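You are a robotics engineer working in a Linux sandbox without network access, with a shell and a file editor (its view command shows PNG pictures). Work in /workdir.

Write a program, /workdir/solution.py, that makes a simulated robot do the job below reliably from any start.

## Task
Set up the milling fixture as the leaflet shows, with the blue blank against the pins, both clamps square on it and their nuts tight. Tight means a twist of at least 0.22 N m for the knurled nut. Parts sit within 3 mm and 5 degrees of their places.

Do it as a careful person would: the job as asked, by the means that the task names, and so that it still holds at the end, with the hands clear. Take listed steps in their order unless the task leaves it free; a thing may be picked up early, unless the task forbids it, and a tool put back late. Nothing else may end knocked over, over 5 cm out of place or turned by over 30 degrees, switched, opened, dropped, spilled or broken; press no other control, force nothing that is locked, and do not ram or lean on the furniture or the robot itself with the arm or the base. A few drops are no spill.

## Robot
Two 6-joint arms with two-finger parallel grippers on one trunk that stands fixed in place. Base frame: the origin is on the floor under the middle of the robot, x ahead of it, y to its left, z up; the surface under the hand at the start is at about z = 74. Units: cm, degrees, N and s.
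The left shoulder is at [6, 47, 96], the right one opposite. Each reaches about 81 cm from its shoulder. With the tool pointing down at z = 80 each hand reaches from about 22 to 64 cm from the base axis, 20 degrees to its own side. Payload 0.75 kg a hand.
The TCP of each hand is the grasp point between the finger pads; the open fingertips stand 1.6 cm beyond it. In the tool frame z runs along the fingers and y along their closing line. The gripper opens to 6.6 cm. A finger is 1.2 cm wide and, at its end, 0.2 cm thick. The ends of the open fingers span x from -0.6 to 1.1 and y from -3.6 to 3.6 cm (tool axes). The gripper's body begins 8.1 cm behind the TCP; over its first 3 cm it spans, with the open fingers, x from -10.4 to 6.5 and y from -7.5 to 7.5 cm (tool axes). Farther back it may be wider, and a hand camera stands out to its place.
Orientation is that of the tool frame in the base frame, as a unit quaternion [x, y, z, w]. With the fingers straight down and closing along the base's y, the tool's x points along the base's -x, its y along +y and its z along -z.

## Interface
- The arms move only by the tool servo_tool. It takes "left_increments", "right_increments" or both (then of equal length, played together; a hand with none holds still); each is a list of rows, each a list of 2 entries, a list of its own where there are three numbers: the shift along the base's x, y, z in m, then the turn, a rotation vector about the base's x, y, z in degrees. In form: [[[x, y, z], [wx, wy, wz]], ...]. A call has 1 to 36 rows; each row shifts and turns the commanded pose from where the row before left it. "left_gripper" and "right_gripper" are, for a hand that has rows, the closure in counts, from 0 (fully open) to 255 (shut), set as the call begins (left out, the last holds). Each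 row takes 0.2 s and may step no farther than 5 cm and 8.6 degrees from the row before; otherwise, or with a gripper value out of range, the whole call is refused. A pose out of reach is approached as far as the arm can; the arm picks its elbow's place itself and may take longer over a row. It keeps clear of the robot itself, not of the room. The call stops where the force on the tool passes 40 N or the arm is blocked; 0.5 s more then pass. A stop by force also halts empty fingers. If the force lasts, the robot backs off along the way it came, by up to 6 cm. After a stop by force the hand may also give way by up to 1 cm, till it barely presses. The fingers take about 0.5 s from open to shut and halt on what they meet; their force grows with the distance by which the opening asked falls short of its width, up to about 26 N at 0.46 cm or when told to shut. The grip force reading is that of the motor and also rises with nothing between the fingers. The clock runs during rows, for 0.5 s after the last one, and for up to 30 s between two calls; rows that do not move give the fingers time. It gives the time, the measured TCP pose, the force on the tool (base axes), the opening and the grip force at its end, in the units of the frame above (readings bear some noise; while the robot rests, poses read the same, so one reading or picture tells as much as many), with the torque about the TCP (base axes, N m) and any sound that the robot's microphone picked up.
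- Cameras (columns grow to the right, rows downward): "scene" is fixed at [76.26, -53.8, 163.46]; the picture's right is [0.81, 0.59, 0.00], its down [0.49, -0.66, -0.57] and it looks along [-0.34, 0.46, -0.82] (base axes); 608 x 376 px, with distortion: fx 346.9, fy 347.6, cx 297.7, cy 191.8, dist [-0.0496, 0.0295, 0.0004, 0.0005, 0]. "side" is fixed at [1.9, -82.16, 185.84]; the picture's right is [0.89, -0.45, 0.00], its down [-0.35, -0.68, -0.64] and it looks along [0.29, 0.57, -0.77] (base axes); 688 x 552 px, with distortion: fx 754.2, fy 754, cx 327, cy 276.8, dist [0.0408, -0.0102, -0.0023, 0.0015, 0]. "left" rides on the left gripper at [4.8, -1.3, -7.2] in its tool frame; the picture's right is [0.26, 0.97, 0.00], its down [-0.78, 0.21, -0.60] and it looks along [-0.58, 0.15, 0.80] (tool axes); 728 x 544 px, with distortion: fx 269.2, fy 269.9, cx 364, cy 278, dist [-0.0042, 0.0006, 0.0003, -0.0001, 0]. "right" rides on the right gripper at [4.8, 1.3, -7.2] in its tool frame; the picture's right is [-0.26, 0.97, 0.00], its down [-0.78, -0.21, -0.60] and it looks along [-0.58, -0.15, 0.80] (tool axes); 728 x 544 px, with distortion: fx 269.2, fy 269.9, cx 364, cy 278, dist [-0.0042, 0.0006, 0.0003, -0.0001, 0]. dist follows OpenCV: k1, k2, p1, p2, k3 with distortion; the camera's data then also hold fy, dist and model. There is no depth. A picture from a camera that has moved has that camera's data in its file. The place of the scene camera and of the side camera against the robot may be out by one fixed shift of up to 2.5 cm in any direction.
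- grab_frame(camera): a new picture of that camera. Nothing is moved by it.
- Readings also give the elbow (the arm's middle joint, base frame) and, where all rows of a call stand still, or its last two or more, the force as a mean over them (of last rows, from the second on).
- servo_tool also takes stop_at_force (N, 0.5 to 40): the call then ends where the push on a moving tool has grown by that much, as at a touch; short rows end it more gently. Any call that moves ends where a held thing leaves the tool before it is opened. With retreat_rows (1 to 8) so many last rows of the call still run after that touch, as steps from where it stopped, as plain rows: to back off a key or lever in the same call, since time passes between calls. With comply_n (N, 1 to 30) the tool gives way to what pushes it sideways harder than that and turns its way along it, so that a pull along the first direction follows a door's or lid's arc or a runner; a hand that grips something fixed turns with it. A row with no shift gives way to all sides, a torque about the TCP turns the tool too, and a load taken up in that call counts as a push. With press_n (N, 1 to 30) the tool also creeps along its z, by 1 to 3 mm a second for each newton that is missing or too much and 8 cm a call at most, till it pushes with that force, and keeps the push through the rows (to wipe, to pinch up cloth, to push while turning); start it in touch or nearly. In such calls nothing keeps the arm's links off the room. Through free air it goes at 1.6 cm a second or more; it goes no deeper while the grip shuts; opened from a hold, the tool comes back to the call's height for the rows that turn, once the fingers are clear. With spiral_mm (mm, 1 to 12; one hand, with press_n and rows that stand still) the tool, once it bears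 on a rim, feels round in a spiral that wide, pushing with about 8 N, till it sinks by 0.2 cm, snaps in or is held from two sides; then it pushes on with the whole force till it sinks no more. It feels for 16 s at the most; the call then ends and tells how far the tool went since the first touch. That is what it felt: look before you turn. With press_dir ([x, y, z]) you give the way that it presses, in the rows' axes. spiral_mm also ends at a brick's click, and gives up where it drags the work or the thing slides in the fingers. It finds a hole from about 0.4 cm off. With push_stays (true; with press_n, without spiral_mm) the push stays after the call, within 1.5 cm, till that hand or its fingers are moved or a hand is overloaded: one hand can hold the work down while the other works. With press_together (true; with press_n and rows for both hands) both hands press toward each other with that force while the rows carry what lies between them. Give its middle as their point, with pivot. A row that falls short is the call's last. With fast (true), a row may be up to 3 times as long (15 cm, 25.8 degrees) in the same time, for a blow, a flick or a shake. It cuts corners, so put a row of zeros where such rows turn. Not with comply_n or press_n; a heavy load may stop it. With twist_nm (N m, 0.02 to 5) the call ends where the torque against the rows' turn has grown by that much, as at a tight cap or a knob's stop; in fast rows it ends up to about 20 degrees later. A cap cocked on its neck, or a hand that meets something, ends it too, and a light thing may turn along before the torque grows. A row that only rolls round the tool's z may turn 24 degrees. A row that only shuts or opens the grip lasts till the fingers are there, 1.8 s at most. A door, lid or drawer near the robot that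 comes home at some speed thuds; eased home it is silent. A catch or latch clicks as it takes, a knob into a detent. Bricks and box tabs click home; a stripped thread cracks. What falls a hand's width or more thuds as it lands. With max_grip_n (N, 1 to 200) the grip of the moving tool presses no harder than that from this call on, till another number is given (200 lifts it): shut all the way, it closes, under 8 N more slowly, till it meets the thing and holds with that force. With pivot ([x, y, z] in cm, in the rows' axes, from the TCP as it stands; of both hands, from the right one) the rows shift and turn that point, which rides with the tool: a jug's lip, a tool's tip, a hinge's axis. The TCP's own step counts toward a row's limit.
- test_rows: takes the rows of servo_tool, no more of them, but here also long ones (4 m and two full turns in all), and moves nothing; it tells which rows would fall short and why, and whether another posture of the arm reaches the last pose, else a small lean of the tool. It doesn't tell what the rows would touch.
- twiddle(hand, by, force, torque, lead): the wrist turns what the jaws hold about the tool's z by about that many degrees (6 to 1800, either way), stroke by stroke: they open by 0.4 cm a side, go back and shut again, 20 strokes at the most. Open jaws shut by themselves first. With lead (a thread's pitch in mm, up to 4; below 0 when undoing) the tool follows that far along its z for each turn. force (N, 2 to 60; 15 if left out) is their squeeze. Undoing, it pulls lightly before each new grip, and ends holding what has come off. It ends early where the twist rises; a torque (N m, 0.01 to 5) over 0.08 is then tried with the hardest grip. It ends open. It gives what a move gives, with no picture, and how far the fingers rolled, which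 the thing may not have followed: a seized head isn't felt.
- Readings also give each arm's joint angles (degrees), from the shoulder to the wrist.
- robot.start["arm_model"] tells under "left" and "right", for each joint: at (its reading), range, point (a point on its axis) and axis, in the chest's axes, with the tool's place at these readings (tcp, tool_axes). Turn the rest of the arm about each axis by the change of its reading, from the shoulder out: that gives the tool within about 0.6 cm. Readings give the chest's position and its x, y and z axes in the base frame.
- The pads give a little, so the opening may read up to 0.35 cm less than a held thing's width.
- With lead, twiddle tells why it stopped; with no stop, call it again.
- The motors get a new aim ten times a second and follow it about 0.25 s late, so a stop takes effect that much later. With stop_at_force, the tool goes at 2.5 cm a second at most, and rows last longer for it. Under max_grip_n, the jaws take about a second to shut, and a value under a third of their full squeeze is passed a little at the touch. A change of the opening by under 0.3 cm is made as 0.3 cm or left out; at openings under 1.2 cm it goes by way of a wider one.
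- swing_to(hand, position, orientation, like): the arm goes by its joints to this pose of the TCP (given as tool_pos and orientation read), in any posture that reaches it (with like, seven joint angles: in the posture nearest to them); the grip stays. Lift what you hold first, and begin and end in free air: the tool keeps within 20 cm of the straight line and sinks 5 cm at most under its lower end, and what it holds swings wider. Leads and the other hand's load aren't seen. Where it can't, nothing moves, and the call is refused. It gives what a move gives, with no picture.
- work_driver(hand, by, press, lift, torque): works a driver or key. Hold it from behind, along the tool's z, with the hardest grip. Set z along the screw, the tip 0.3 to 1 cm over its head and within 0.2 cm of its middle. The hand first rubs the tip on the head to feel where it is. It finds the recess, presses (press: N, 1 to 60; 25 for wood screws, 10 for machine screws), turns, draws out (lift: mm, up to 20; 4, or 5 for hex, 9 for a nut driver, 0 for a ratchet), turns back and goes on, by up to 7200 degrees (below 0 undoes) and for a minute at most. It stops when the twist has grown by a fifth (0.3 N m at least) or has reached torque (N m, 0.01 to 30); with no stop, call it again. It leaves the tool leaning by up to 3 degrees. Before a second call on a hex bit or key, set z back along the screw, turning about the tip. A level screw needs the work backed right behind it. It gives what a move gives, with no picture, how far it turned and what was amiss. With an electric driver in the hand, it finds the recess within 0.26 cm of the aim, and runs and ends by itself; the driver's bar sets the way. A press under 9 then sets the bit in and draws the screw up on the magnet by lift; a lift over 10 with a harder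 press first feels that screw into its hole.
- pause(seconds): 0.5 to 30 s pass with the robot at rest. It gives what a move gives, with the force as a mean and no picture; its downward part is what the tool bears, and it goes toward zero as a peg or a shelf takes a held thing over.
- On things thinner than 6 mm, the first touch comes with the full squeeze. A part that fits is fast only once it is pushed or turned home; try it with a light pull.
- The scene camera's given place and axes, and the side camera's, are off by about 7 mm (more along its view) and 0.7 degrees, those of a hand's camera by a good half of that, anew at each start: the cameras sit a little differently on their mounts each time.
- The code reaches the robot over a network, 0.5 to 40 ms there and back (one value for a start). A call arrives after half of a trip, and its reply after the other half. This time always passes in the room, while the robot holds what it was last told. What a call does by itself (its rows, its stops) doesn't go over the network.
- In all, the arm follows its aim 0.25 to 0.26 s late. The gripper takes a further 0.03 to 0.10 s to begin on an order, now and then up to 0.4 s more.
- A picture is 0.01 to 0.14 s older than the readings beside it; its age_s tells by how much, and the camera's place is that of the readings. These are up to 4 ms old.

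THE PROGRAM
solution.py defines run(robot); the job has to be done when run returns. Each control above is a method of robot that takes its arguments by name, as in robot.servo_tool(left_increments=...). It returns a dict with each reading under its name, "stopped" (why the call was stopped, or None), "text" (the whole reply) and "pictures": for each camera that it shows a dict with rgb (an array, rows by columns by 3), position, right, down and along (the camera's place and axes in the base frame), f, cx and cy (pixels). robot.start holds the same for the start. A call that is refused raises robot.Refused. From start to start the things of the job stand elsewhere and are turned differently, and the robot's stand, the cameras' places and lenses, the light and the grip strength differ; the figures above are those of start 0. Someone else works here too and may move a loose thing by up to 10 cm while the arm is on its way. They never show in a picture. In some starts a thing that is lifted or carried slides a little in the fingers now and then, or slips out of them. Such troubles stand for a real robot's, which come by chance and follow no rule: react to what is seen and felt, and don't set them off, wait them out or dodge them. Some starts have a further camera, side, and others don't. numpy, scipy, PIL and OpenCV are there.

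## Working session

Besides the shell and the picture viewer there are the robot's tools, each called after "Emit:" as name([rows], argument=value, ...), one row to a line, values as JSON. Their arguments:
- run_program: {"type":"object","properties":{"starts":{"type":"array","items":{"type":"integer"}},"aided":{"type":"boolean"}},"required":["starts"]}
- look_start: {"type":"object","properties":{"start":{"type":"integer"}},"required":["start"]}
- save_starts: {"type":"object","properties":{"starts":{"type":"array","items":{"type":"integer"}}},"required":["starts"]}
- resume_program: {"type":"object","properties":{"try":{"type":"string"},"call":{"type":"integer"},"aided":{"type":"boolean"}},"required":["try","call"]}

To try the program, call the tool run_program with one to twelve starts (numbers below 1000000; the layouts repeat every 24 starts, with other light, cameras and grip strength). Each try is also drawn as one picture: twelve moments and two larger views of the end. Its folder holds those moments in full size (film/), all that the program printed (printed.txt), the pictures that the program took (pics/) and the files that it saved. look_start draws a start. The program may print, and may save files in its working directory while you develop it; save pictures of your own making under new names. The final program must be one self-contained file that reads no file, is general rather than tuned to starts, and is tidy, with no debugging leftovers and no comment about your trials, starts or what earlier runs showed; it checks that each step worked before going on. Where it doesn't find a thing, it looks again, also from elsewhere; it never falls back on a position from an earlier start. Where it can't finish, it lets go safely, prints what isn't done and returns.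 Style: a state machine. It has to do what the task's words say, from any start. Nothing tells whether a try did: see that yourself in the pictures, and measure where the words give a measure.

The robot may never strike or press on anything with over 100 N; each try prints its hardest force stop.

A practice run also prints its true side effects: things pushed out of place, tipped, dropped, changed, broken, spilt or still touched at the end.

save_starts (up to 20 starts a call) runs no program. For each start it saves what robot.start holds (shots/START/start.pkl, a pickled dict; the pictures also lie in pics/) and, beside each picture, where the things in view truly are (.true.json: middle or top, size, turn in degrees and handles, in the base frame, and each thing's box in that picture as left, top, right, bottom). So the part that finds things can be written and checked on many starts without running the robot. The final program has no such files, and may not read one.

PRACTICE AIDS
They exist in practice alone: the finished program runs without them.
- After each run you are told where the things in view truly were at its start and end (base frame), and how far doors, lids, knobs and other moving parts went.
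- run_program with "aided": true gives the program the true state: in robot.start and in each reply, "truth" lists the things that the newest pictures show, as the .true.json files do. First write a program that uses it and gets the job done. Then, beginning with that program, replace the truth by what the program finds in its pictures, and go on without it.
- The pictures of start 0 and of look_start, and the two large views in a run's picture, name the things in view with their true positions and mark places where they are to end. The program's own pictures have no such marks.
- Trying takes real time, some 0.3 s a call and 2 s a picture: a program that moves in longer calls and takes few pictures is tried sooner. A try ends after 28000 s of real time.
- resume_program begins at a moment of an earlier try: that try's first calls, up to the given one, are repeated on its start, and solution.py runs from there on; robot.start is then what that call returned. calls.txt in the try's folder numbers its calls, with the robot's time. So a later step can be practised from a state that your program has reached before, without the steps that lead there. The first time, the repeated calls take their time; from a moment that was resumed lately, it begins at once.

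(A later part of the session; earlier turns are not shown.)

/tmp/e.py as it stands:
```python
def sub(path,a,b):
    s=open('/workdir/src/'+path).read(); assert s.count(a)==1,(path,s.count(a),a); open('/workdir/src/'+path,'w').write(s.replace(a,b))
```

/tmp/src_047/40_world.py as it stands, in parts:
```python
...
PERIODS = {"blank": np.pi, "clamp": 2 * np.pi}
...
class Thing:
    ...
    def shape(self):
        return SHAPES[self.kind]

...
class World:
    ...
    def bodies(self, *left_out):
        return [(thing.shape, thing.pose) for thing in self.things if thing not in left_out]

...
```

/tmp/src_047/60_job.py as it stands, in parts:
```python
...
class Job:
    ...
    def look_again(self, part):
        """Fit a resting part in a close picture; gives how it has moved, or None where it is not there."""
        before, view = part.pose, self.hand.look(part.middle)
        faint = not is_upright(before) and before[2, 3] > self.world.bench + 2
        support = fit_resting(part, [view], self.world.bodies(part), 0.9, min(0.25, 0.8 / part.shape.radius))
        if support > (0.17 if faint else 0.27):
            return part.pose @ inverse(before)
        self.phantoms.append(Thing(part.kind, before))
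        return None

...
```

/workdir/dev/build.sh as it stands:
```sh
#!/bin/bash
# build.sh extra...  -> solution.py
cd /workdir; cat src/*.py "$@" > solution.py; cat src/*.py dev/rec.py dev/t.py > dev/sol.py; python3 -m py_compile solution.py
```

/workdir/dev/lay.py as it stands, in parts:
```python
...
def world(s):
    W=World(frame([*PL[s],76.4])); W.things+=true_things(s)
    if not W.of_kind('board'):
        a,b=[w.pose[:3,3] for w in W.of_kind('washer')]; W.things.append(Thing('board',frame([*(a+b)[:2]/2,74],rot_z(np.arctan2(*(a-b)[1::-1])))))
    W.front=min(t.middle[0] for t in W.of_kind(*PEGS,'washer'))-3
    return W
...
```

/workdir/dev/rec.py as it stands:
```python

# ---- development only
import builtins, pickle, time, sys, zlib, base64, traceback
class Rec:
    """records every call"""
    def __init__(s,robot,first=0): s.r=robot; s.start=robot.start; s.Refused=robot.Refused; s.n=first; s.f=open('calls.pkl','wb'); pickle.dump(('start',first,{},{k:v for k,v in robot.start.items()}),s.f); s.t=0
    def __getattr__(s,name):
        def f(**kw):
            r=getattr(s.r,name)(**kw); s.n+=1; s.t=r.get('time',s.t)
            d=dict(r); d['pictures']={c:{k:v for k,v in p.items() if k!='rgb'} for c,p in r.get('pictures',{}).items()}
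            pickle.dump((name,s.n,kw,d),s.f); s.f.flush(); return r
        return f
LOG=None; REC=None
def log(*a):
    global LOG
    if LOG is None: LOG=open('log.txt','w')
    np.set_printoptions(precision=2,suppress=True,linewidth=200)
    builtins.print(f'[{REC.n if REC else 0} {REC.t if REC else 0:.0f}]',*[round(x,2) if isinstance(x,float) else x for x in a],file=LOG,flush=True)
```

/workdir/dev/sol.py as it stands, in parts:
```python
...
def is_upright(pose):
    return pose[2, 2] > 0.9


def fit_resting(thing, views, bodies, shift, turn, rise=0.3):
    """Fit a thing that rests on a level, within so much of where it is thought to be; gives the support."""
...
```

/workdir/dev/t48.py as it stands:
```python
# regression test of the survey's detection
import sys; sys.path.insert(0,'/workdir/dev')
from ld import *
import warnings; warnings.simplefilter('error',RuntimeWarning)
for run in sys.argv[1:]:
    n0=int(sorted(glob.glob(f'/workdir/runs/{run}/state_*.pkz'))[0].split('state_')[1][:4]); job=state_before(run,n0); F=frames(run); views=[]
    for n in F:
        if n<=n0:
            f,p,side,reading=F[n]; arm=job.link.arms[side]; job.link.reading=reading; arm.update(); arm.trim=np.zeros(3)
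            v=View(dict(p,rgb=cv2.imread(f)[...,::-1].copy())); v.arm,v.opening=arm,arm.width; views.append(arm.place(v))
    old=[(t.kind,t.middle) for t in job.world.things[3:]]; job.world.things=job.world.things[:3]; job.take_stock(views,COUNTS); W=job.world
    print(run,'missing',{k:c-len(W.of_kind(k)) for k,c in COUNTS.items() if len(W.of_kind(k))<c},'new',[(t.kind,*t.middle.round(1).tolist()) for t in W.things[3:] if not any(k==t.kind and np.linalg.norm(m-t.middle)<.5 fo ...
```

```bash
cd /workdir; python3 - <<'E'
exec(open('/tmp/e.py').read())
sub('60_job.py','''        faint = not is_upright(before) and before[2, 3] > self.world.bench + 2
        support = fit_resting(part, [view], self.world.bodies(part), 0.9, min(0.25, 0.8 / part.shape.radius))
        if support > (0.17 if faint else 0.27):
''','''        if before[2, 3] > self.world.bench + 2:
            least = 0.27 if is_upright(before) else 0.17
        else:
            least = 0.52 if part.kind in PERIODS else 0.27
        if fit_resting(part, [view], self.world.bodies(part), 0.9, min(0.25, 0.8 / part.shape.radius)) > least:
''')
E
for r in 97 98; do echo == $r; grep -n -A22 -E "===== 8 blank.*[0-9]  cpu" runs/047_start$r/log.txt | cut -c1-170 | grep -vE "held|took" | head -50; grep -E "PLACED3 blank" runs/047_start$r/log.txt | tail -1; done; cat src/40_world.py
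```

```text
== 97
111:[246 364] ===== 8 blank [ 65.9  -41.52  74.43] right cost 6.5 open 5.2/4.9 pick [ 66.21 -41.02  75.87] h58 l35 drop [52.91 -0.08 79.57] h89 l35  cpu 0
112-[248 370]  see PICK blank 0.94 [0.2 1.3 0.4] 0.0 trim [0. 0. 0.]
114-[252 378]  at [0.  4.6 6. ]
116-[256 381]  aligned [1.3 0.4 1.5] [ 0.2 -0.1 -0.2] F [ 2.2  0.9 -2.2]
117-[257 383]  brought [2.2 0.7 4.1] [ 0.5 -0.5 -0.3] F [-0.5 -0.2 -0.6]
118-[259 384]  brought [0.7 0.7 1.7] [ 0.4 -0.  -0.3] F [-1.7 -1.5  4.3]
119-[260 386]  pushed [-1.2  1.1  0.7] [0.1 0.2 0.1] want [-3.    0.03 -1.  ] F [ 9.4  6.3 -1.6]
120-[261 388]  pushed [-1.4  3.4  0.9] [ 0.5  0.2 -0. ] want [-2.94  6.03 -2.  ] F [-5.1 -7.2  2.9]
121-[267 394]  see PLACED1 blank 0.89 [-1.1 -1.5  0. ] -0.1
122-[273 405]  see PLACED3 blank 0.82 [-1. -1.  0.] -0.0
123-[273 405] ===== 9 clamp [ 54.98 -16.72  74.56] right cost 5.9 open 3.8/3.8 pick [ 54.96 -16.72  75.89] h-15 l10 drop [39.   -6.01 75.87] h90 l10 RELAY cpu 1
124-[275 409]  see PICK clamp 0.81 [ 0.2 -0.2 -1.2] -0.0 trim [0. 0. 0.]
127-[281 420]  aligned [-0.2 -0.2 -0.1] [-0.2  0.2  0.2] F [-4.1 -4.7 -0.7]
128-[282 422]  brought [0.5 1.1 2.6] [ 0.3 -0.   0. ] F [-0.6 -0.6  3.8]
129-[285 425]  see CHECK clamp 0.83 [ 1.   1.1 -0.4] 0.0 trim [0. 0. 0.]
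130-[285 425] ===== 9 clamp [39.1  -5.89 74.49] left cost 1.7 open 3.8/3.5 pick [39.1  -5.44 75.88] h-90 l45 drop [57.09  3.48 80.72] h-1 l45  cpu 0
131-[288 435]  see PICK clamp 0.77 [ 0.2 -1.3 -0.1] 0.0 trim [0. 0. 0.]
133-[292 445]  at [-1.9 -1.9 -4.2]
[746 1154]  see PLACED3 blank 0.79 [-0.2 -1.7  0. ] 0.0
== 98
115:[246 352] ===== 8 blank [31.51 -0.87 74.56] left cost 0.5 open 5.2/4.9 pick [31.66 -1.22 75.76] h-67 l0 drop [43.25  9.48 79.44] h-90 l0  cpu 0
116-[249 362]  see PICK blank 0.95 [ 0.9 -2.6  0.7] -0.1 trim [0. 0. 0.]
119-[255 372]  aligned [ 0.4 -0.5  1.3] [-0.2 -0.2  0.3] F [ 1.6 -0.7 -0.8]
120-[256 373]  brought [ 0.9 -0.7  2. ] [-0.2 -0.3  0. ] F [ 0.6 -0.3  0.3]
121-[257 374]  brought [-0.4 -0.3  0.7] [-0.1  0.1  0.1] F [-2.1  2.1  3.8]
122-[258 375]  pushed [-0.5 -0.  -0.1] [-0.2 -0.1  0.2] want [-3.  0. -1.] F [ 9.5 -5.8 -2.2]
123-[259 377]  pushed [-0.7  1.1 -0.1] [ 0.3  0.1 -0.3] want [-3.  6. -2.] F [  7.6 -10.7  -2.6]
124-[265 384]  see PLACED1 blank 0.94 [-0.7  0.8  0. ] -0.3
125-[265 384] ===== 9 clamp [47.31 -8.66 74.67] right cost 4.3 open 3.8/3.8 pick [47.36 -8.83 75.87] h-71 l0 drop [31.5  -0.82 75.84] h90 l0 RELAY cpu 1
126-[268 394]  see PICK clamp 0.82 [ 0.2  0.  -0.9] -0.1 trim [0. 0. 0.]
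129-[275 408]  aligned [ 0.6 -0.3  0. ] [ 0.1  0.2 -0.3] F [-4.  -5.2  0.5]
130-[276 410]  brought [ 0.5 -0.7  3. ] [-0.  -0.1 -0. ] F [-1.  -1.6  4.4]
131-[279 413]  see CHECK clamp 0.86 [-0.  -0.8 -0.1] -0.1 trim [0. 0. 0.]
132-[279 413] ===== 9 clamp [31.49 -1.08 74.63] left cost 0.1 open 3.8/3.5 pick [31.49 -1.66 75.83] h-90 l0 drop [48.43 14.06 80.64] h-0 l0  cpu 0
133-[282 422]  see PICK clamp 0.84 [ 0.6 -1.1 -0.4] 0.0 trim [0. 0. 0.]
136-[288 433]  aligned [ 0.4 -0.1  0.2] [ 0.1 -0.1  0.1] F [ 7.4 -4.9 -3.5]
137-[289 434]  brought [-1.4 -0.5 -0.6] [-0.1  0.2 -0.3] F [ 0.3 -0.1  0.7]
[610 1024]  see PLACED3 blank 0.76 [0.9 1.4 0. ] -1.0

# ---------------------------------------------------------------- the world as known

PEGS = ("button", "pin", "post")
HEIGHTS = {"button": 2.6, "pin": 3.6, "post": 3.8, "blank": 1.2, "clamp": 1.2, "washer": 0.4, "nut": 1.7}
WIDTHS = {"button": 1.4, "pin": 1.4, "post": 1.4, "blank": 3.8, "clamp": 2.4, "washer": 2.2, "nut": 3.0}
MASSES = {"blank": 0.5, "clamp": 0.17, "nut": 0.07}
PERIODS = {"blank": np.pi, "clamp": 2 * np.pi}
CLAMP_SEAT, WASHER_SEAT, NUT_SEAT, STUD_HEIGHT = 2.4, 3.6, 4.0, 4.9


@dataclass(eq=False)
class Thing:
    kind: str
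    pose: np.ndarray

    @property
    def shape(self):
        return SHAPES[self.kind]

    @property
    def middle(self):
        return carry(self.pose, self.shape.middle)


def overlap(one, other):
    """Whether two things would take up the same room; a shank in a hole or a ring on a stud does not count."""
    def within(a, b):
        corners = a.shape.corners[a.shape.corners[:, 2] > (SHANK - 0.1 if a.kind in PEGS else -9)]
        core = carry(a.pose, corners.mean(axis=0) + 0.6 * (corners - corners.mean(axis=0)))
        return (b.shape.distance(carry(inverse(b.pose), core)) < 0).any()

    return "stud" not in (one.kind, other.kind) and (within(one, other) or within(other, one))


@dataclass(eq=False)
class Place:
    """Where a part is to rest; so far above that it meets the rim of a hole or stud, and so far it is let go."""
    pose: np.ndarray
    entry: float = 0.0
    release: float = 0.0
    hole: int = -1


def on_axis(part, place, share=0.7):
    return np.linalg.norm((part.pose - place.pose)[:2, 3]) < 0.3 * share


def sits(part, place, share=0.57):
    """Whether a part rests in a place, within a share of the 3 mm and 5 degrees that the job allows."""
    off = inverse(place.pose) @ part.pose
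    turn = wrap(np.arctan2(off[1, 0], off[0, 0]), PERIODS[part.kind]) if part.kind in PERIODS else 0
    return on_axis(part, place, share) and abs(off[2, 3]) < 0.25 and abs(turn) < 5 * DEG * share


def in_hole(plate, hole):
    return Place(plate @ frame(HOLES[hole] - SHANK * UP), SHANK, 0.35, hole)


def leaflet_steps(plate):
    """The kinds of part in the leaflet's order, each with its place."""
    steps = [(kind, in_hole(plate, hole))
             for kind, holes in zip(PEGS, (BUTTON_HOLES, PIN_HOLES, POST_HOLES)) for hole in holes]
    steps.append(("blank", Place(plate @ frame([-2.4, -0.2, 1.2]))))
    for kind, height, release in (("clamp", CLAMP_SEAT, 0.0), ("washer", WASHER_SEAT, 0.62), ("nut", NUT_SEAT, 0.5)):
        steps += [(kind, Place(plate @ frame(HOLES[hole] + height * UP), STUD_HEIGHT - height, release))
                  for hole in STUD_HOLES]
    return steps


class World:
    """The bench and the things on it."""

    def __init__(self, plate):
        self.plate, self.bench = plate, plate[2, 3] - PLATE_HEIGHT
        self.things = [Thing("plate", plate), *[Thing("stud", plate @ frame(HOLES[hole])) for hole in STUD_HOLES]]
        self.outline = None

    def margin(self, point):
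        """How far within the bench's edge a point lies."""
        return cv2.pointPolygonTest(self.outline, (float(point[0]), float(point[1])), True)

    def occupied(self, thing):
        return any(overlap(thing, other) for other in self.things)

    def bodies(self, *left_out):
        return [(thing.shape, thing.pose) for thing in self.things if thing not in left_out]

    def of_kind(self, *kinds):
        return [thing for thing in self.things if thing.kind in kinds]


class Surroundings:
    """The bodies near one place, ready for many questions about clearance."""

    def __init__(self, bodies, place, reach=26):
        near = [(shape, pose) for shape, pose in bodies if shape.distance(carry(inverse(pose), place)) < reach]
        self.points = np.vstack([np.zeros((0, 3)), *[carry(pose, shape.skin) for shape, pose in near]])
        self.large = [(shape, inverse(pose)) for shape, pose in near if shape.radius > 3]

    def gap(self, shape, pose):
        local = carry(inverse(pose), self.points)
        low, high = shape.corners.min(axis=0) - 2, shape.corners.max(axis=0) + 2
        local = local[np.all((local > low) & (local < high), axis=1)]
        corners = carry(pose, shape.corners)
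        gaps = [other.distance(carry(back, corners)).min() for other, back in self.large]
        return min(2.0, shape.distance(local).min(initial=2.0), *gaps)

    def hand_gap(self, tool, *openings):
        """The least gap of the fingers at some openings, or that of the palm less a margin."""
        fingers = [finger for opening in openings for finger in fingers_at(tool, opening)]
        return min(self.gap(PALM, tool) - 0.3, *[self.gap(*finger) for finger in fingers])
```

```bash
cd /workdir; bash dev/build.sh dev/rec.py dev/t.py; (cd dev; python3 dry.py 013_start0 013_start3 013_start4 > /tmp/d0 2>&1 & python3 dry.py 013_start6 013_start1 013_start10 > /tmp/d1 2>&1; wait; cat /tmp/d0 /tmp/d1); python3 dev/t48.py 032_start60 | tail -3 | cut -c1-200; bash dev/build.sh dev/rec.py dev/t.py dev/hook.py; awk 'length>120' src/*.py; df -h /workdir | tail -1
```

```text
013_start0 13s sim 574 buR25 buR18 buL45(5) piR18 piL18 piL45 poR18 poR18 blR25 clR10 clR0 waR0 waR0 nuR0 [r308] nuR0 [r308]
013_start3 15s sim 666 buL18 buL18 buL18 piL18 piL18 piL0(10)>f piL-40 poL18 poL18 blR10(5)>f blL0 clR18(4)>f clL0 clR0(4)>f clL10 waR45(6) waR35(4) nuR45 [l308] nuR30 [l308]
013_start4 17s sim 719 buL18 buL18 buL30 piL18 piL18 piL0(10)>f piL-40 poL35 poL18(8)>h poR40 blR40(8)>f blL25 clR0(4)>f clL25 clR25 waR35(4) waR18 nuR35 [l142] nuR18 [r128]
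013_start6 16s sim 615 buR18(5) buL30 buR-10(12)>f buR-40 piL18 piL18 piL40 poR35 poR45(5) blR25(4) clR10 clR0 waR0 waR0 nuR0 [r308] nuR10 [r308]
013_start1 14s sim 692 buL25 buL30 buL45 piL18 piL18 piL40 poL50(7) poL25(10)>h poR45(4) drag6(1) blR35(6) clR10(6)>f clL45 clR40 waR40(4) waR25 nuR40 [l98] nuR25 [r112]
013_start10 14s sim 680 buL25 buL35 buL40 piL18 piL18 piL35 poL45(5) poL18(10)>h poR45(5) drag6(2) blR35(7) clR0(9)>f clL40 clR40 waR40(5) waR25 nuR45 [l112] nuR30 [r112]
032_start60 missing {} new []
/dev/vda        252G   11G   71G  14% /
```

Emit:
run_program(starts=[112,113,116,117,118,119,121,123,124,126,130,140])

```text
start 112: the program ran to its end; ended at 1289 s after 703 calls; force stops 0; side effects: none; picture: runs/048_start112/film.png
truly, at the start (base frame, cm): rest button middle [62.8, 20.8, 75.3], turned -160.0 degrees; rest button middle [61.9, 8.2, 75.3], turned 47.0 degrees; rest button middle [33.3, 17.8, 75.3], turned -34.0 degrees; locating pin middle [37.9, 43.7, 76.6], turned -115.0 degrees; locating pin middle [26.7, 45.3, 74.7], turned -112.0 degrees; locating pin middle [38.3, 23.6, 75.8], turned 33.0 degrees; heel post middle [35.5, 27.3, 75.9], turned 41.0 degrees; heel post middle [28.3, 3.9, 75.9], turned 51.0 degrees; blued blank middle [60.0, -13.4, 74.6], turned 89.0 degrees; strap clamp middle [43.4, -9.0, 74.6], turned 66.0 degrees; thick washer middle [31.8, -9.8, 75.9], turned -96.0 degrees; strap clamp middle [45.8, -19.8, 74.6], turned -100.0 degrees; thick washer middle [31.2, -15.8, 75.9], turned -96.0 degrees; knurled nut middle [42.7, -28.5, 74.8], turned -56.0 degrees; knurled nut middle [52.3, -28.2, 74.8], turned -40.0 degrees; pin stand middle [36.1, 39.6, 75.1], turned -115.0 degrees
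truly, at the end (base frame, cm): rest button middle [44.0, 6.0, 76.3], turned -179.0 degrees; rest button middle [42.0, 10.0, 76.3], turned 91.0 degrees; rest button middle [44.0, 14.0, 76.3], turned -65.0 degrees; locating pin middle [40.0, 16.0, 76.8], turned -165.0 degrees; locating pin middle [40.0, 4.0, 76.8], turned -165.0 degrees; locating pin middle [42.0, 18.0, 76.8], turned 105.0 degrees; heel post middle [50.0, 14.0, 76.9], turned 132.0 degrees; heel post middle [50.0, 6.0, 76.9], turned 107.0 degrees; blued blank middle [42.6, 9.8, 78.2], turned 90.0 degrees; strap clamp middle [47.1, 14.0, 79.4], turned -89.0 degrees; thick washer middle [46.0, 13.9, 80.2], turned -20.0 degrees; strap clamp middle [47.2, 6.0, 79.4], turned -88.0 degrees; thick washer middle [46.0, 5.9, 80.2], turned 139.0 degrees; knurled nut middle [46.0, 14.0, 81.2], turned -143.0 degrees; knurled nut middle [46.0, 6.0, 81.2], turned -99.0 degrees; pin stand middle [36.1, 39.6, 75.1], turned -115.0 degrees

start 113: the program ran to its end; ended at 488 s after 254 calls; force stops 0; side effects: none; picture: runs/048_start113/film.png
truly, at the start (base frame, cm): rest button middle [60.7, 11.8, 75.3], turned -177.0 degrees; rest button middle [60.5, 16.7, 75.3], turned -64.0 degrees; rest button middle [66.6, 18.3, 75.3], turned -3.0 degrees; locating pin middle [44.7, 44.4, 75.8], turned -172.0 degrees; locating pin middle [37.7, 35.9, 75.8], turned 124.0 degrees; locating pin middle [39.8, 21.9, 75.8], turned 63.0 degrees; heel post middle [32.7, 14.5, 75.9], turned -63.0 degrees; heel post middle [32.4, 11.0, 75.9], turned 126.0 degrees; blued blank middle [63.7, -22.8, 74.6], turned -103.0 degrees; strap clamp middle [61.7, -6.2, 74.6], turned 150.0 degrees; thick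 washer middle [36.3, -15.2, 75.9], turned -76.0 degrees; strap clamp middle [51.3, -18.0, 74.6], turned -92.0 degrees; thick washer middle [37.7, -21.0, 75.9], turned -76.0 degrees; knurled nut middle [38.5, -33.9, 74.8], turned 161.0 degrees; knurled nut middle [56.1, -38.4, 74.8], turned -8.0 degrees; washer board middle [37.0, -18.1, 75.0], turned -76.0 degrees
truly, at the end (base frame, cm): rest button middle [65.1, 3.6, 74.7], turned -152.0 degrees; rest button middle [49.0, 9.0, 76.3], turned -75.0 degrees; rest button middle [47.0, 5.0, 76.3], turned 11.0 degrees; locating pin middle [44.7, 44.4, 75.8], turned -172.0 degrees; locating pin middle [37.7, 35.9, 75.8], turned 124.0 degrees; locating pin middle [39.8, 21.9, 75.8], turned 63.0 degrees; heel post middle [32.7, 14.5, 75.9], turned -63.0 degrees; heel post middle [32.4, 11.0, 75.9], turned 126.0 degrees; blued blank middle [63.7, -22.8, 74.6], turned -103.0 degrees; strap clamp middle [61.7, -6.2, 74.6], turned 150.0 degrees; thick washer middle [36.3, -15.2, 75.9], turned -76.0 degrees; strap clamp middle [51.3, -18.0, 74.6], turned -92.0 degrees; thick washer middle [37.7, -21.0, 75.9], turned -76.0 degrees; knurled nut middle [38.5, -33.9, 74.8], turned 161.0 degrees; knurled nut middle [56.1, -38.4, 74.8], turned -8.0 degrees; pin stand middle [49.0, 32.0, 75.1], turned -90.0 degrees
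not done: a button is not in its place

start 116: the program ran to its end; ended at 1091 s after 681 calls; force stops 0; side effects: none; picture: runs/048_start116/film.png
truly, at the start (base frame, cm): rest button middle [48.1, 11.2, 74.7], turned -75.0 degrees; rest button middle [32.0, 26.8, 75.3], turned -164.0 degrees; rest button middle [61.6, -17.3, 75.3], turned 88.0 degrees; locating pin middle [49.3, 27.3, 75.8], turned 9.0 degrees; locating pin middle [38.2, 11.5, 76.6], turned -75.0 degrees; locating pin middle [28.8, 4.5, 74.7], turned 106.0 degrees; heel post middle [53.4, -10.0, 75.9], turned 102.0 degrees; heel post middle [28.1, -14.8, 75.9], turned 119.0 degrees; blued blank middle [65.2, -41.9, 74.6], turned -123.0 degrees; strap clamp middle [59.2, -25.8, 74.6], turned 146.0 degrees; thick washer middle [28.2, -38.2, 75.9], turned -107.0 degrees; strap clamp middle [41.0, -37.4, 74.6], turned -71.0 degrees; thick washer middle [26.5, -43.9, 75.9], turned -107.0 degrees; knurled nut middle [50.3, -52.0, 74.8], turned -87.0 degrees; knurled nut middle [42.2, -43.9, 74.8], turned 9.0 degrees; pin stand middle [38.2, 11.5, 75.1], turned -75.0 degrees
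truly, at the end (base frame, cm): rest button middle [39.0, -19.0, 76.3], turned -61.0 degrees; rest button middle [39.0, -11.0, 76.3], turned 75.0 degrees; locating pin middle [35.0, -9.0, 76.8], turned -45.0 degrees; locating pin middle [37.0, -7.0, 76.8], turned -59.0 degrees; locating pin middle [34.9, -21.0, 76.8], turned 15.0 degrees; heel post middle [45.0, -11.0, 76.9], turned 57.0 degrees; heel post middle [45.0, -19.0, 76.9], turned 118.0 degrees; blued blank middle [37.5, -15.2, 78.2], turned -90.0 degrees; strap clamp middle [42.5, -19.0, 79.3], turned 91.0 degrees; thick washer middle [41.0, -11.1, 80.2], turned -108.0 degrees; strap clamp middle [42.1, -11.0, 79.4], turned -90.0 degrees; thick washer middle [41.0, -19.1, 80.1], turned -62.0 degrees; knurled nut middle [50.2, -49.9, 75.5], turned 12.0 degrees; knurled nut middle [41.0, -11.0, 81.2], turned -2.0 degrees; washer board middle [27.4, -41.1, 75.0], turned -107.0 degrees; pin stand middle [38.3, 11.5, 75.1], turned -75.0 degrees
not done: a nut is not in its place

start 117: the program ran to its end; ended at 1062 s after 640 calls; force stops 0; side effects: none; picture: runs/048_start117/film.png
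truly, at the start (base frame, cm): rest button middle [30.5, 12.6, 75.3], turned 33.0 degrees; rest button middle [47.0, 48.5, 75.3], turned 118.0 degrees; rest button middle [58.9, 16.7, 75.3], turned -30.0 degrees; locating pin middle [34.3, 24.9, 75.8], turned -78.0 degrees; locating pin middle [28.5, 27.7, 75.8], turned -32.0 degrees; locating pin middle [53.9, 25.6, 75.8], turned 54.0 degrees; heel post middle [65.4, 25.3, 75.9], turned 43.0 degrees; heel post middle [61.0, 3.9, 75.9], turned 175.0 degrees; blued blank middle [67.1, -20.6, 74.6], turned 173.0 degrees; strap clamp middle [54.0, -9.7, 74.6], turned -19.0 degrees; thick washer middle [35.1, -15.8, 75.9], turned -115.0 degrees; strap clamp middle [45.6, -12.3, 74.6], turned 66.0 degrees; thick washer middle [32.5, -21.2, 75.9], turned -115.0 degrees; knurled nut middle [44.8, -22.7, 74.8], turned 82.0 degrees; knurled nut middle [38.0, -29.2, 74.8], turned 165.0 degrees; washer board middle [33.8, -18.5, 75.0], turned -115.0 degrees
truly, at the end (base frame, cm): rest button middle [44.0, 14.0, 76.3], turned 18.0 degrees; rest button middle [44.0, 6.0, 76.3], turned 19.0 degrees; rest button middle [42.0, 10.0, 76.3], turned -32.0 degrees; locating pin middle [42.0, 18.0, 76.8], turned 169.0 degrees; locating pin middle [40.0, 16.0, 76.8], turned 105.0 degrees; locating pin middle [40.0, 4.0, 76.8], turned 18.0 degrees; heel post middle [50.0, 6.0, 76.9], turned 57.0 degrees; heel post middle [50.0, 14.0, 76.9], turned 131.0 degrees; blued blank middle [42.5, 9.8, 78.2], turned -90.0 degrees; strap clamp middle [47.2, 13.9, 79.4], turned -90.0 degrees; thick washer middle [45.9, 14.0, 80.2], turned -71.0 degrees; strap clamp middle [47.1, 6.0, 79.4], turned -89.0 degrees; thick washer middle [46.0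, 5.9, 80.2], turned -175.0 degrees; knurled nut middle [46.0, 14.0, 81.2], turned -15.0 degrees; knurled nut middle [46.0, 6.0, 81.2], turned 81.0 degrees; pin stand middle [44.0, 37.0, 75.1], turned -90.0 degrees

start 118: the program ran to its end; ended at 1099 s after 685 calls; force stops 0; side effects: none; picture: runs/048_start118/film.png
truly, at the start (base frame, cm): rest button middle [39.4, 2.0, 74.7], turned -86.0 degrees; rest button middle [37.6, 7.2, 75.3], turned 176.0 degrees; rest button middle [36.1, 20.4, 75.3], turned -157.0 degrees; locating pin middle [60.2, 24.7, 75.8], turned 47.0 degrees; locating pin middle [59.1, 16.0, 75.8], turned -155.0 degrees; locating pin middle [43.2, 17.1, 75.8], turned 17.0 degrees; heel post middle [52.0, 15.6, 75.9], turned -139.0 degrees; heel post middle [40.0, 14.6, 75.9], turned -1.0 degrees; blued blank middle [66.5, -28.8, 74.6], turned -88.0 degrees; strap clamp middle [51.8, -16.4, 74.6], turned 83.0 degrees; thick washer middle [39.5, -15.3, 75.9], turned -117.0 degrees; strap clamp middle [63.4, -16.0, 74.6], turned -103.0 degrees; thick washer middle [36.7, -20.7, 75.9], turned -117.0 degrees; knurled nut middle [56.8, -44.1, 74.8], turned 134.0 degrees; knurled nut middle [51.5, -22.9, 74.8], turned -171.0 degrees; washer board middle [38.1, -18.0, 75.0], turned -117.0 degrees
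truly, at the end (base frame, cm): rest button middle [47.0, 0.0, 76.3], turned 128.0 degrees; rest button middle [49.0, -4.0, 76.3], turned -138.0 degrees; rest button middle [49.0, 4.0, 76.3], turned -101.0 degrees; locating pin middle [45.0, -6.0, 76.8], turned 42.0 degrees; locating pin middle [45.0, 6.0, 76.8], turned -108.0 degrees; locating pin middle [47.0, 8.0, 76.8], turned 33.0 degrees; heel post middle [55.0, 4.0, 76.9], turned -138.0 degrees; heel post middle [55.0, -4.0, 76.9], turned 14.0 degrees; blued blank middle [47.6, -0.2, 78.2], turned -90.0 degrees; strap clamp middle [52.1, 3.9, 79.4], turned -89.0 degrees; thick washer middle [51.0, 3.9, 80.2], turned -29.0 degrees; strap clamp middle [52.1, -4.1, 79.4], turned -90.0 degrees; thick washer middle [51.0, -4.1, 80.2], turned -42.0 degrees; knurled nut middle [51.0, -4.0, 81.2], turned 155.0 degrees; knurled nut middle [51.0, 4.0, 81.2], turned -153.0 degrees; pin stand middle [49.0, 27.0, 75.1], turned -90.0 degrees

start 119: the program ran to its end; ended at 1262 s after 812 calls; force stops 0; side effects: none; picture: runs/048_start119/film.png
truly, at the start (base frame, cm): rest button middle [42.7, 36.2, 75.3], turned 44.0 degrees; rest button middle [43.0, 13.1, 75.3], turned -77.0 degrees; rest button middle [39.7, 25.6, 75.3], turned -116.0 degrees; locating pin middle [56.8, 40.7, 76.6], turned -98.0 degrees; locating pin middle [56.1, 36.3, 76.6], turned -98.0 degrees; locating pin middle [42.4, 19.0, 75.8], turned -135.0 degrees; heel post middle [68.9, 19.9, 75.9], turned 68.0 degrees; heel post middle [68.9, 14.5, 75.9], turned 104.0 degrees; blued blank middle [73.7, -23.6, 74.6], turned -81.0 degrees; strap clamp middle [60.7, -12.0, 74.6], turned 121.0 degrees; thick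 washer middle [49.2, -21.8, 75.9], turned -96.0 degrees; strap clamp middle [45.3, -12.5, 74.6], turned -94.0 degrees; thick washer middle [48.5, -27.8, 75.9], turned -96.0 degrees; knurled nut middle [39.9, -34.6, 74.8], turned 119.0 degrees; knurled nut middle [57.7, -22.7, 74.8], turned 120.0 degrees; washer board middle [48.9, -24.8, 75.0], turned -96.0 degrees
truly, at the end (base frame, cm): rest button middle [52.0, 5.0, 76.3], turned -44.0 degrees; rest button middle [54.0, 1.0, 76.3], turned -62.0 degrees; rest button middle [54.0, 9.0, 76.3], turned -162.0 degrees; locating pin middle [50.0, -1.0, 76.8], turned -165.0 degrees; locating pin middle [50.0, 11.0, 76.8], turned -75.0 degrees; locating pin middle [52.0, 13.0, 76.8], turned -165.0 degrees; heel post middle [60.0, 1.0, 76.9], turned 105.0 degrees; heel post middle [60.0, 9.0, 76.9], turned 58.0 degrees; blued blank middle [52.5, 4.9, 78.2], turned -90.0 degrees; strap clamp middle [57.1, 8.9, 79.4], turned -89.0 degrees; thick washer middle [56.0, 9.0, 80.2], turned -29.0 degrees; strap clamp middle [57.0, 1.0, 79.4], turned -90.0 degrees; thick washer middle [56.0, 0.9, 80.2], turned -21.0 degrees; knurled nut middle [56.0, 1.0, 81.2], turned 33.0 degrees; knurled nut middle [56.0, 9.0, 81.2], turned 125.0 degrees; pin stand middle [56.0, 36.3, 75.1], turned -98.0 degrees

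start 121: the program ran to its end; ended at 1192 s after 782 calls; force stops 0; side effects: none; picture: runs/048_start121/film.png
truly, at the start (base frame, cm): rest button middle [47.6, 15.6, 75.3], turned -57.0 degrees; rest button middle [43.9, 4.2, 75.3], turned -64.0 degrees; rest button middle [43.9, -3.4, 75.3], turned 7.0 degrees; locating pin middle [43.9, 35.9, 75.8], turned 137.0 degrees; locating pin middle [40.6, 17.8, 75.8], turned 178.0 degrees; locating pin middle [52.4, 16.6, 75.8], turned 46.0 degrees; heel post middle [65.0, 26.0, 75.9], turned -45.0 degrees; heel post middle [68.1, 13.8, 75.9], turned 102.0 degrees; blued blank middle [70.3, -40.3, 74.6], turned 76.0 degrees; strap clamp middle [54.8, -16.2, 74.6], turned 75.0 degrees; thick washer middle [44.9, -24.1, 75.9], turned -86.0 degrees; strap clamp middle [59.1, -30.9, 74.6], turned -13.0 degrees; thick washer middle [45.3, -30.1, 75.9], turned -86.0 degrees; knurled nut middle [45.2, -42.2, 74.8], turned 112.0 degrees; knurled nut middle [51.7, -33.0, 74.8], turned -16.0 degrees; pin stand middle [54.0, 27.0, 75.1], turned -90.0 degrees
truly, at the end (base frame, cm): rest button middle [54.0, -4.0, 76.3], turned -81.0 degrees; rest button middle [54.0, 4.0, 76.3], turned -40.0 degrees; rest button middle [52.0, 0.0, 76.3], turned 23.0 degrees; locating pin middle [50.0, -6.0, 76.8], turned 45.0 degrees; locating pin middle [50.0, 6.0, 76.8], turned -174.0 degrees; locating pin middle [52.0, 8.0, 76.8], turned 30.0 degrees; heel post middle [60.0, -4.0, 76.9], turned -15.0 degrees; heel post middle [60.0, 4.0, 76.9], turned 45.0 degrees; blued blank middle [52.6, -0.3, 78.2], turned 90.0 degrees; strap clamp middle [57.0, 3.9, 79.4], turned -90.0 degrees; thick washer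 middle [55.9, 4.0, 80.2], turned 16.0 degrees; strap clamp middle [57.2, -4.1, 79.4], turned -90.0 degrees; thick washer middle [56.0, -4.1, 80.2], turned 20.0 degrees; knurled nut middle [56.0, -4.0, 81.2], turned 28.0 degrees; knurled nut middle [56.0, 4.0, 81.2], turned 20.0 degrees; washer board middle [45.1, -27.1, 75.0], turned -86.0 degrees

start 123: the program ran to its end; ended at 1056 s after 622 calls; force stops 0; side effects: none; picture: runs/048_start123/film.png
truly, at the start (base frame, cm): rest button middle [54.4, 31.5, 75.3], turned -118.0 degrees; rest button middle [28.9, 3.8, 75.3], turned -70.0 degrees; rest button middle [32.5, 12.1, 75.3], turned 59.0 degrees; locating pin middle [53.6, 44.8, 75.8], turned 129.0 degrees; locating pin middle [41.5, 38.0, 76.6], turned -105.0 degrees; locating pin middle [29.9, 37.2, 74.7], turned -106.0 degrees; heel post middle [31.6, 23.8, 75.9], turned -135.0 degrees; heel post middle [56.0, 21.1, 75.9], turned -37.0 degrees; blued blank middle [59.9, -21.3, 74.6], turned -162.0 degrees; strap clamp middle [50.9, -7.6, 74.6], turned -86.0 degrees; thick washer middle [35.5, -17.6, 75.9], turned -104.0 degrees; strap clamp middle [45.0, -14.0, 74.6], turned -111.0 degrees; thick washer middle [34.1, -23.4, 75.9], turned -104.0 degrees; knurled nut middle [46.2, -24.8, 74.8], turned 75.0 degrees; knurled nut middle [42.6, -34.6, 74.8], turned -151.0 degrees; pin stand middle [41.5, 38.0, 75.1], turned -105.0 degrees
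truly, at the end (base frame, cm): rest button middle [44.0, 6.0, 76.3], turned -119.0 degrees; rest button middle [42.0, 10.0, 76.3], turned -26.0 degrees; rest button middle [44.0, 14.0, 76.3], turned 44.0 degrees; locating pin middle [40.0, 16.0, 76.8], turned 105.0 degrees; locating pin middle [42.0, 18.0, 76.8], turned -165.0 degrees; locating pin middle [40.0, 4.0, 76.8], turned 157.0 degrees; heel post middle [50.0, 6.0, 76.9], turned -150.0 degrees; heel post middle [50.0, 14.0, 76.9], turned -14.0 degrees; blued blank middle [42.6, 9.8, 78.2], turned -90.0 degrees; strap clamp middle [47.0, 14.0, 79.4], turned -89.0 degrees; thick washer middle [46.0, 14.0, 80.2], turned 166.0 degrees; strap clamp middle [47.1, 6.0, 79.4], turned -89.0 degrees; thick washer middle [46.0, 5.9, 80.2], turned -179.0 degrees; knurled nut middle [46.0, 14.0, 81.2], turned -20.0 degrees; knurled nut middle [46.0, 6.0, 81.2], turned 145.0 degrees; pin stand middle [41.4, 38.1, 75.1], turned -105.0 degrees

start 124: the program ran to its end; ended at 1113 s after 701 calls; force stops 0; side effects: none; picture: runs/048_start124/film.png
truly, at the start (base frame, cm): rest button middle [42.7, 40.0, 75.3], turned -101.0 degrees; rest button middle [64.8, 27.5, 75.3], turned 104.0 degrees; rest button middle [38.6, 36.8, 75.3], turned 110.0 degrees; locating pin middle [38.7, 28.8, 74.7], turned 84.0 degrees; locating pin middle [41.9, 16.0, 75.8], turned 126.0 degrees; locating pin middle [57.2, 17.2, 75.8], turned -119.0 degrees; heel post middle [33.9, 29.8, 75.9], turned -85.0 degrees; heel post middle [38.5, -0.6, 75.9], turned 49.0 degrees; blued blank middle [64.0, -19.1, 74.6], turned 74.0 degrees; strap clamp middle [44.7, -16.9, 74.6], turned 72.0 degrees; thick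 washer middle [38.5, -26.5, 75.9], turned -120.0 degrees; strap clamp middle [54.3, -25.9, 74.6], turned -179.0 degrees; thick washer middle [35.6, -31.8, 75.9], turned -120.0 degrees; knurled nut middle [45.9, -35.9, 74.8], turned -150.0 degrees; knurled nut middle [56.4, -37.3, 74.8], turned -152.0 degrees; pin stand middle [49.0, 27.0, 75.1], turned -90.0 degrees
truly, at the end (base frame, cm): rest button middle [49.0, -4.0, 76.3], turned -173.0 degrees; rest button middle [49.0, 4.0, 76.3], turned 105.0 degrees; rest button middle [47.0, 0.0, 76.3], turned 6.0 degrees; locating pin middle [45.0, -6.0, 76.8], turned -135.0 degrees; locating pin middle [47.0, 8.0, 76.8], turned 165.0 degrees; locating pin middle [45.0, 6.0, 76.8], turned -75.0 degrees; heel post middle [55.0, -4.0, 76.9], turned -87.0 degrees; heel post middle [55.0, 4.0, 76.9], turned 137.0 degrees; blued blank middle [47.6, -0.1, 78.2], turned 90.0 degrees; strap clamp middle [52.2, 3.9, 79.4], turned -90.0 degrees; thick washer middle [51.0, 4.0, 80.2], turned -163.0 degrees; strap clamp middle [52.1, -4.1, 79.4], turned -89.0 degrees; thick washer middle [51.0, -4.1, 80.2], turned 152.0 degrees; knurled nut middle [51.0, 4.0, 81.2], turned 131.0 degrees; knurled nut middle [51.0, -4.0, 81.2], turned -176.0 degrees; washer board middle [37.0, -29.1, 75.0], turned -120.0 degrees

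start 126: the program ran to its end; ended at 1021 s after 608 calls; force stops 0; side effects: none; picture: runs/048_start126/film.png
truly, at the start (base frame, cm): rest button middle [42.0, -2.0, 76.3], turned -127.0 degrees; rest button middle [33.4, 16.4, 75.3], turned 149.0 degrees; rest button middle [56.6, -16.8, 74.7], turned -101.0 degrees; locating pin middle [45.0, 29.3, 75.8], turned -171.0 degrees; locating pin middle [29.5, 16.7, 75.8], turned -23.0 degrees; locating pin middle [39.3, 7.0, 75.8], turned 169.0 degrees; heel post middle [58.2, -3.2, 75.9], turned -11.0 degrees; heel post middle [53.2, 6.9, 75.9], turned -71.0 degrees; blued blank middle [68.0, -28.0, 74.6], turned -7.0 degrees; strap clamp middle [49.1, -28.6, 74.6], turned 153.0 degrees; thick washer middle [38.3, -35.2, 75.9], turned -103.0 degrees; strap clamp middle [47.3, -41.0, 74.6], turned 45.0 degrees; thick washer middle [37.0, -41.0, 75.9], turned -103.0 degrees; knurled nut middle [36.8, -50.4, 74.8], turned -121.0 degrees; knurled nut middle [63.3, -48.9, 74.8], turned 72.0 degrees; washer board middle [37.6, -38.1, 75.0], turned -103.0 degrees
truly, at the end (base frame, cm): rest button middle [44.0, -6.0, 76.3], turned -136.0 degrees; rest button middle [42.0, -10.0, 76.3], turned -165.0 degrees; rest button middle [44.0, -14.0, 76.3], turned -135.0 degrees; locating pin middle [40.0, -16.0, 76.8], turned 78.0 degrees; locating pin middle [40.0, -4.0, 76.8], turned -141.0 degrees; locating pin middle [42.0, -2.0, 76.8], turned 136.0 degrees; heel post middle [50.0, -6.0, 76.9], turned 49.0 degrees; heel post middle [50.0, -14.0, 76.9], turned -24.0 degrees; blued blank middle [42.6, -10.2, 78.2], turned 90.0 degrees; strap clamp middle [47.1, -6.0, 79.4], turned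 -90.0 degrees; thick washer middle [46.0, -6.0, 80.2], turned -132.0 degrees; strap clamp middle [47.2, -14.0, 79.4], turned -89.0 degrees; thick washer middle [46.0, -14.1, 80.2], turned -28.0 degrees; knurled nut middle [46.0, -6.0, 81.2], turned 178.0 degrees; knurled nut middle [46.0, -14.0, 81.2], turned 70.0 degrees; washer board middle [37.6, -38.1, 75.0], turned -103.0 degrees

start 130: the program ran to its end; ended at 1146 s after 762 calls; force stops 0; side effects: none; picture: runs/048_start130/film.png
truly, at the start (base frame, cm): rest button middle [67.0, 18.6, 75.3], turned 68.0 degrees; rest button middle [38.1, 24.2, 75.3], turned 52.0 degrees; rest button middle [44.1, 17.2, 75.3], turned 38.0 degrees; locating pin middle [39.3, 30.5, 75.8], turned -154.0 degrees; locating pin middle [59.4, 27.8, 76.6], turned -90.0 degrees; locating pin middle [37.8, 16.8, 75.8], turned 21.0 degrees; heel post middle [61.7, 43.4, 75.9], turned 21.0 degrees; heel post middle [68.2, 10.0, 75.9], turned -45.0 degrees; blued blank middle [66.0, -22.2, 74.6], turned 81.0 degrees; strap clamp middle [51.3, -14.9, 74.6], turned -93.0 degrees; thick washer middle [41.3, -16.1, 75.9], turned -108.0 degrees; strap clamp middle [55.1, -29.7, 74.6], turned -91.0 degrees; thick washer middle [39.5, -21.9, 75.9], turned -108.0 degrees; knurled nut middle [53.0, -38.3, 74.8], turned -34.0 degrees; knurled nut middle [70.3, -36.9, 74.8], turned 109.0 degrees; washer board middle [40.4, -19.0, 75.0], turned -108.0 degrees
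truly, at the end (base frame, cm): rest button middle [52.0, 0.0, 76.3], turned 64.0 degrees; rest button middle [54.0, -4.0, 76.3], turned 131.0 degrees; locating pin middle [50.0, -6.0, 76.8], turned -105.0 degrees; locating pin middle [50.0, 6.0, 76.8], turned -66.0 degrees; locating pin middle [52.0, 8.0, 76.8], turned 62.0 degrees; heel post middle [60.0, -4.0, 76.9], turned 43.0 degrees; heel post middle [60.0, 4.0, 76.9], turned -75.0 degrees; blued blank middle [52.6, -0.3, 78.2], turned 90.0 degrees; strap clamp middle [57.1, 3.9, 79.4], turned -90.0 degrees; thick washer middle [55.9, 4.0, 80.2], turned -3.0 degrees; strap clamp middle [57.1, -4.1, 79.4], turned -89.0 degrees; thick washer middle [56.0, -4.1, 80.2], turned -17.0 degrees; knurled nut middle [56.0, 4.0, 81.2], turned 5.0 degrees; knurled nut middle [56.0, -4.0, 81.2], turned 88.0 degrees; washer board middle [40.4, -19.0, 75.0], turned -108.0 degrees; pin stand middle [59.4, 27.9, 75.1], turned -90.0 degrees

start 140: the program ran to its end; ended at 1086 s after 641 calls; force stops 0; side effects: none; picture: runs/048_start140/film.png
truly, at the start (base frame, cm): rest button middle [48.1, 11.2, 74.7], turned -75.0 degrees; rest button middle [32.0, 26.8, 75.3], turned -164.0 degrees; rest button middle [61.6, -17.3, 75.3], turned 88.0 degrees; locating pin middle [49.3, 27.3, 75.8], turned 9.0 degrees; locating pin middle [38.2, 11.5, 76.6], turned -75.0 degrees; locating pin middle [28.8, 4.5, 74.7], turned 106.0 degrees; heel post middle [53.4, -10.0, 75.9], turned 102.0 degrees; heel post middle [28.1, -14.8, 75.9], turned 119.0 degrees; blued blank middle [65.2, -41.9, 74.6], turned -123.0 degrees; strap clamp middle [59.2, -25.8, 74.6], turned 146.0 degrees; thick washer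 middle [28.2, -38.2, 75.9], turned -107.0 degrees; strap clamp middle [41.0, -37.4, 74.6], turned -71.0 degrees; thick washer middle [26.5, -43.9, 75.9], turned -107.0 degrees; knurled nut middle [50.3, -52.0, 74.8], turned -87.0 degrees; knurled nut middle [42.2, -43.9, 74.8], turned 9.0 degrees; washer board middle [27.4, -41.0, 75.0], turned -107.0 degrees
truly, at the end (base frame, cm): rest button middle [39.0, -19.0, 76.3], turned -45.0 degrees; rest button middle [39.0, -11.0, 76.3], turned 134.0 degrees; rest button middle [37.0, -15.0, 76.3], turned 118.0 degrees; locating pin middle [35.0, -9.0, 76.8], turned -42.0 degrees; locating pin middle [37.0, -7.0, 76.8], turned -60.0 degrees; locating pin middle [35.0, -21.0, 76.8], turned -165.0 degrees; heel post middle [45.0, -11.0, 76.9], turned 57.0 degrees; heel post middle [45.0, -19.0, 76.9], turned 116.0 degrees; blued blank middle [37.6, -15.2, 78.2], turned -90.0 degrees; strap clamp middle [42.3, -11.1, 79.4], turned -90.0 degrees; thick washer middle [41.0, -11.0, 80.2], turned -109.0 degrees; strap clamp middle [42.3, -19.0, 79.4], turned -90.0 degrees; thick washer middle [41.0, -19.1, 80.2], turned -61.0 degrees; knurled nut middle [41.0, -19.0, 81.2], turned -83.0 degrees; knurled nut middle [41.0, -11.0, 81.2], turned 13.0 degrees; washer board middle [27.3, -41.1, 75.0], turned -107.0 degrees
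```

```bash
cd /workdir; awk -F'[][ ]' '$2>=70' runs/048_start113/log.txt | cut -c1-230 | uniq | head -70
```

```text
[72 123] search -> CHOOSE [49.98  4.74 76.46] [('button', 60.6, 16.3, 75.4), ('button', 66.7, 17.9, 75.4), ('button', 65.1, 3.2, 74.8)]
[72 123] ===== 0 button [60.58 16.32 75.43] left cost 1.3 open 2.8/2.5 pick [60.61 16.31 77.38] h-15 l18 drop [49.06  8.73 78.72] h-31 l18  cpu 1
[74 128]  see PICK button 0.71 [0.4 0.1 0.1] 0.0 trim [0. 0. 0.]
[76 131]  took [ 1.7 -0.6  0.8] w 1.25
[79 135]  held 0.35 [ 0.3  0.1 -0.6] [-0.1 -1.2  0. ] trim [-0.3  0.  -0.1] w 1.25 [0.35, 0.36, 0.28, 0.36, 0.37, 0.56, 0.34, 0.26, 0.42, 0.21, 0.2]
[80 137]  aligned [0.2 0.5 0. ] [ 0.2 -0.2  0. ] F [-4.5  3.8  1. ]
[81 139]  brought [ 0.1 -0.3  0. ] [ 0.  0. -0.] F [0.  0.  0.9]
[82 139]  held 0.47 [-0.4 -0.  -0.1] [-0.  -4.4  0. ] trim [-0.1 -0.  -0.2] w 1.25 
[83 141]  brought [ 1.5 -1.1  2.5] [-0.3 -0.4  0. ] F [-5.1  3.5  2.7]
[83 141]  entered [ 1.5 -1.1  6. ] [-0.3 -0.4  0. ] F [-5.1  3.5  2.7]
[86 143]  see PLACED1 button 0.51 [-0.  -0.   0.9] 0.0
[86 143] ===== 1 button [66.75 17.86 75.44] left cost 1.7 open 2.8/2.5 pick [66.46 18.02 77.42] h-30 l35 drop [46.65  4.87 78.75] h-16 l35  cpu 0
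[88 147]  see PICK button 0.72 [-0.2  0.1  0.6] 0.0 trim [0. 0. 0.]
[91 151]  took [-2.9  0.8 -0.5] w 1.25
[94 157]  held 0.69 [ 0.  -0.  -0.3] [-0.  -0.1  0. ] trim [-0.2  0.  -0.4] w 1.25 
[95 158]  aligned [ 0.5  0.4 -0.3] [-0.   0.1  0. ] F [-3.8  4.1  1.3]
[96 159]  brought [-0.3  0.3  0.8] [-0.1 -0.1  0. ] F [1.1 2.  1.8]
[97 159]  held 0.60 [-0.2  0.  -0. ] [-0.  -2.1  0. ] trim [-0.  -0.1 -0.3] w 1.25 
[98 162]  brought [ 0.5 -0.2  0.6] [ 0.1 -0.   0. ] F [-2.   2.8  1.6]
[98 162]  entered [ 0.5 -0.2  4.1] [ 0.1 -0.   0. ] F [-2.   2.8  1.6]
[101 164]  see PLACED1 button 0.56 [-0.  -0.   0.4] 0.0
[101 164] PRINT choose: no hand can get at the button
[101 164] choose -> SEARCH
[107 174] search -> CHOOSE [49.98  4.74 76.46] [('button', 65.1, 3.2, 74.8)]
[107 174] PRINT choose: no hand can get at the button
[107 174] choose -> SEARCH
[108 178]  at [ 0.5 -0.6  5. ]
[153 235]  NOTE on top plate [array([54.75,  0.23, 76.75])] cpu 41
[153 235] search -> CHOOSE [49.98  4.74 76.46] [('button', 54.7, 0.2, 76.8)]
[153 235] PRINT choose: no hand can get at the button
[153 235] choose -> SEARCH
[199 326]  NOTE on top plate [array([54.74,  0.26, 76.77])] cpu 41
[199 326] search -> CHOOSE [49.98  4.74 76.46] [('button', 54.7, 0.3, 76.8)]
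[199 326] PRINT choose: no hand can get at the button
[199 326] choose -> SEARCH
[204 364]  at [-0.8  0.6 -4.5]
[245 414]  NOTE on top plate [array([54.75,  0.24, 76.74])] cpu 40
[251 454]  NOTE on top stand [] cpu 20
[251 454] !!! TROUBLE search no button is to be seen
[251 454] PRINT search: no button is to be seen
[253 486] recover -> CHOOSE
[253 486] PRINT not done: a button is not in its place
[253 486] PRINT not done: a pin is not in its place
[253 486] PRINT not done: a post is not in its place
[253 486] PRINT not done: a blank is not in its place
[253 486] PRINT not done: a clamp is not in its place
[253 486] PRINT not done: a washer is not in its place
[253 486] PRINT not done: a nut is not in its place
[254 488] finish -> DONE
```

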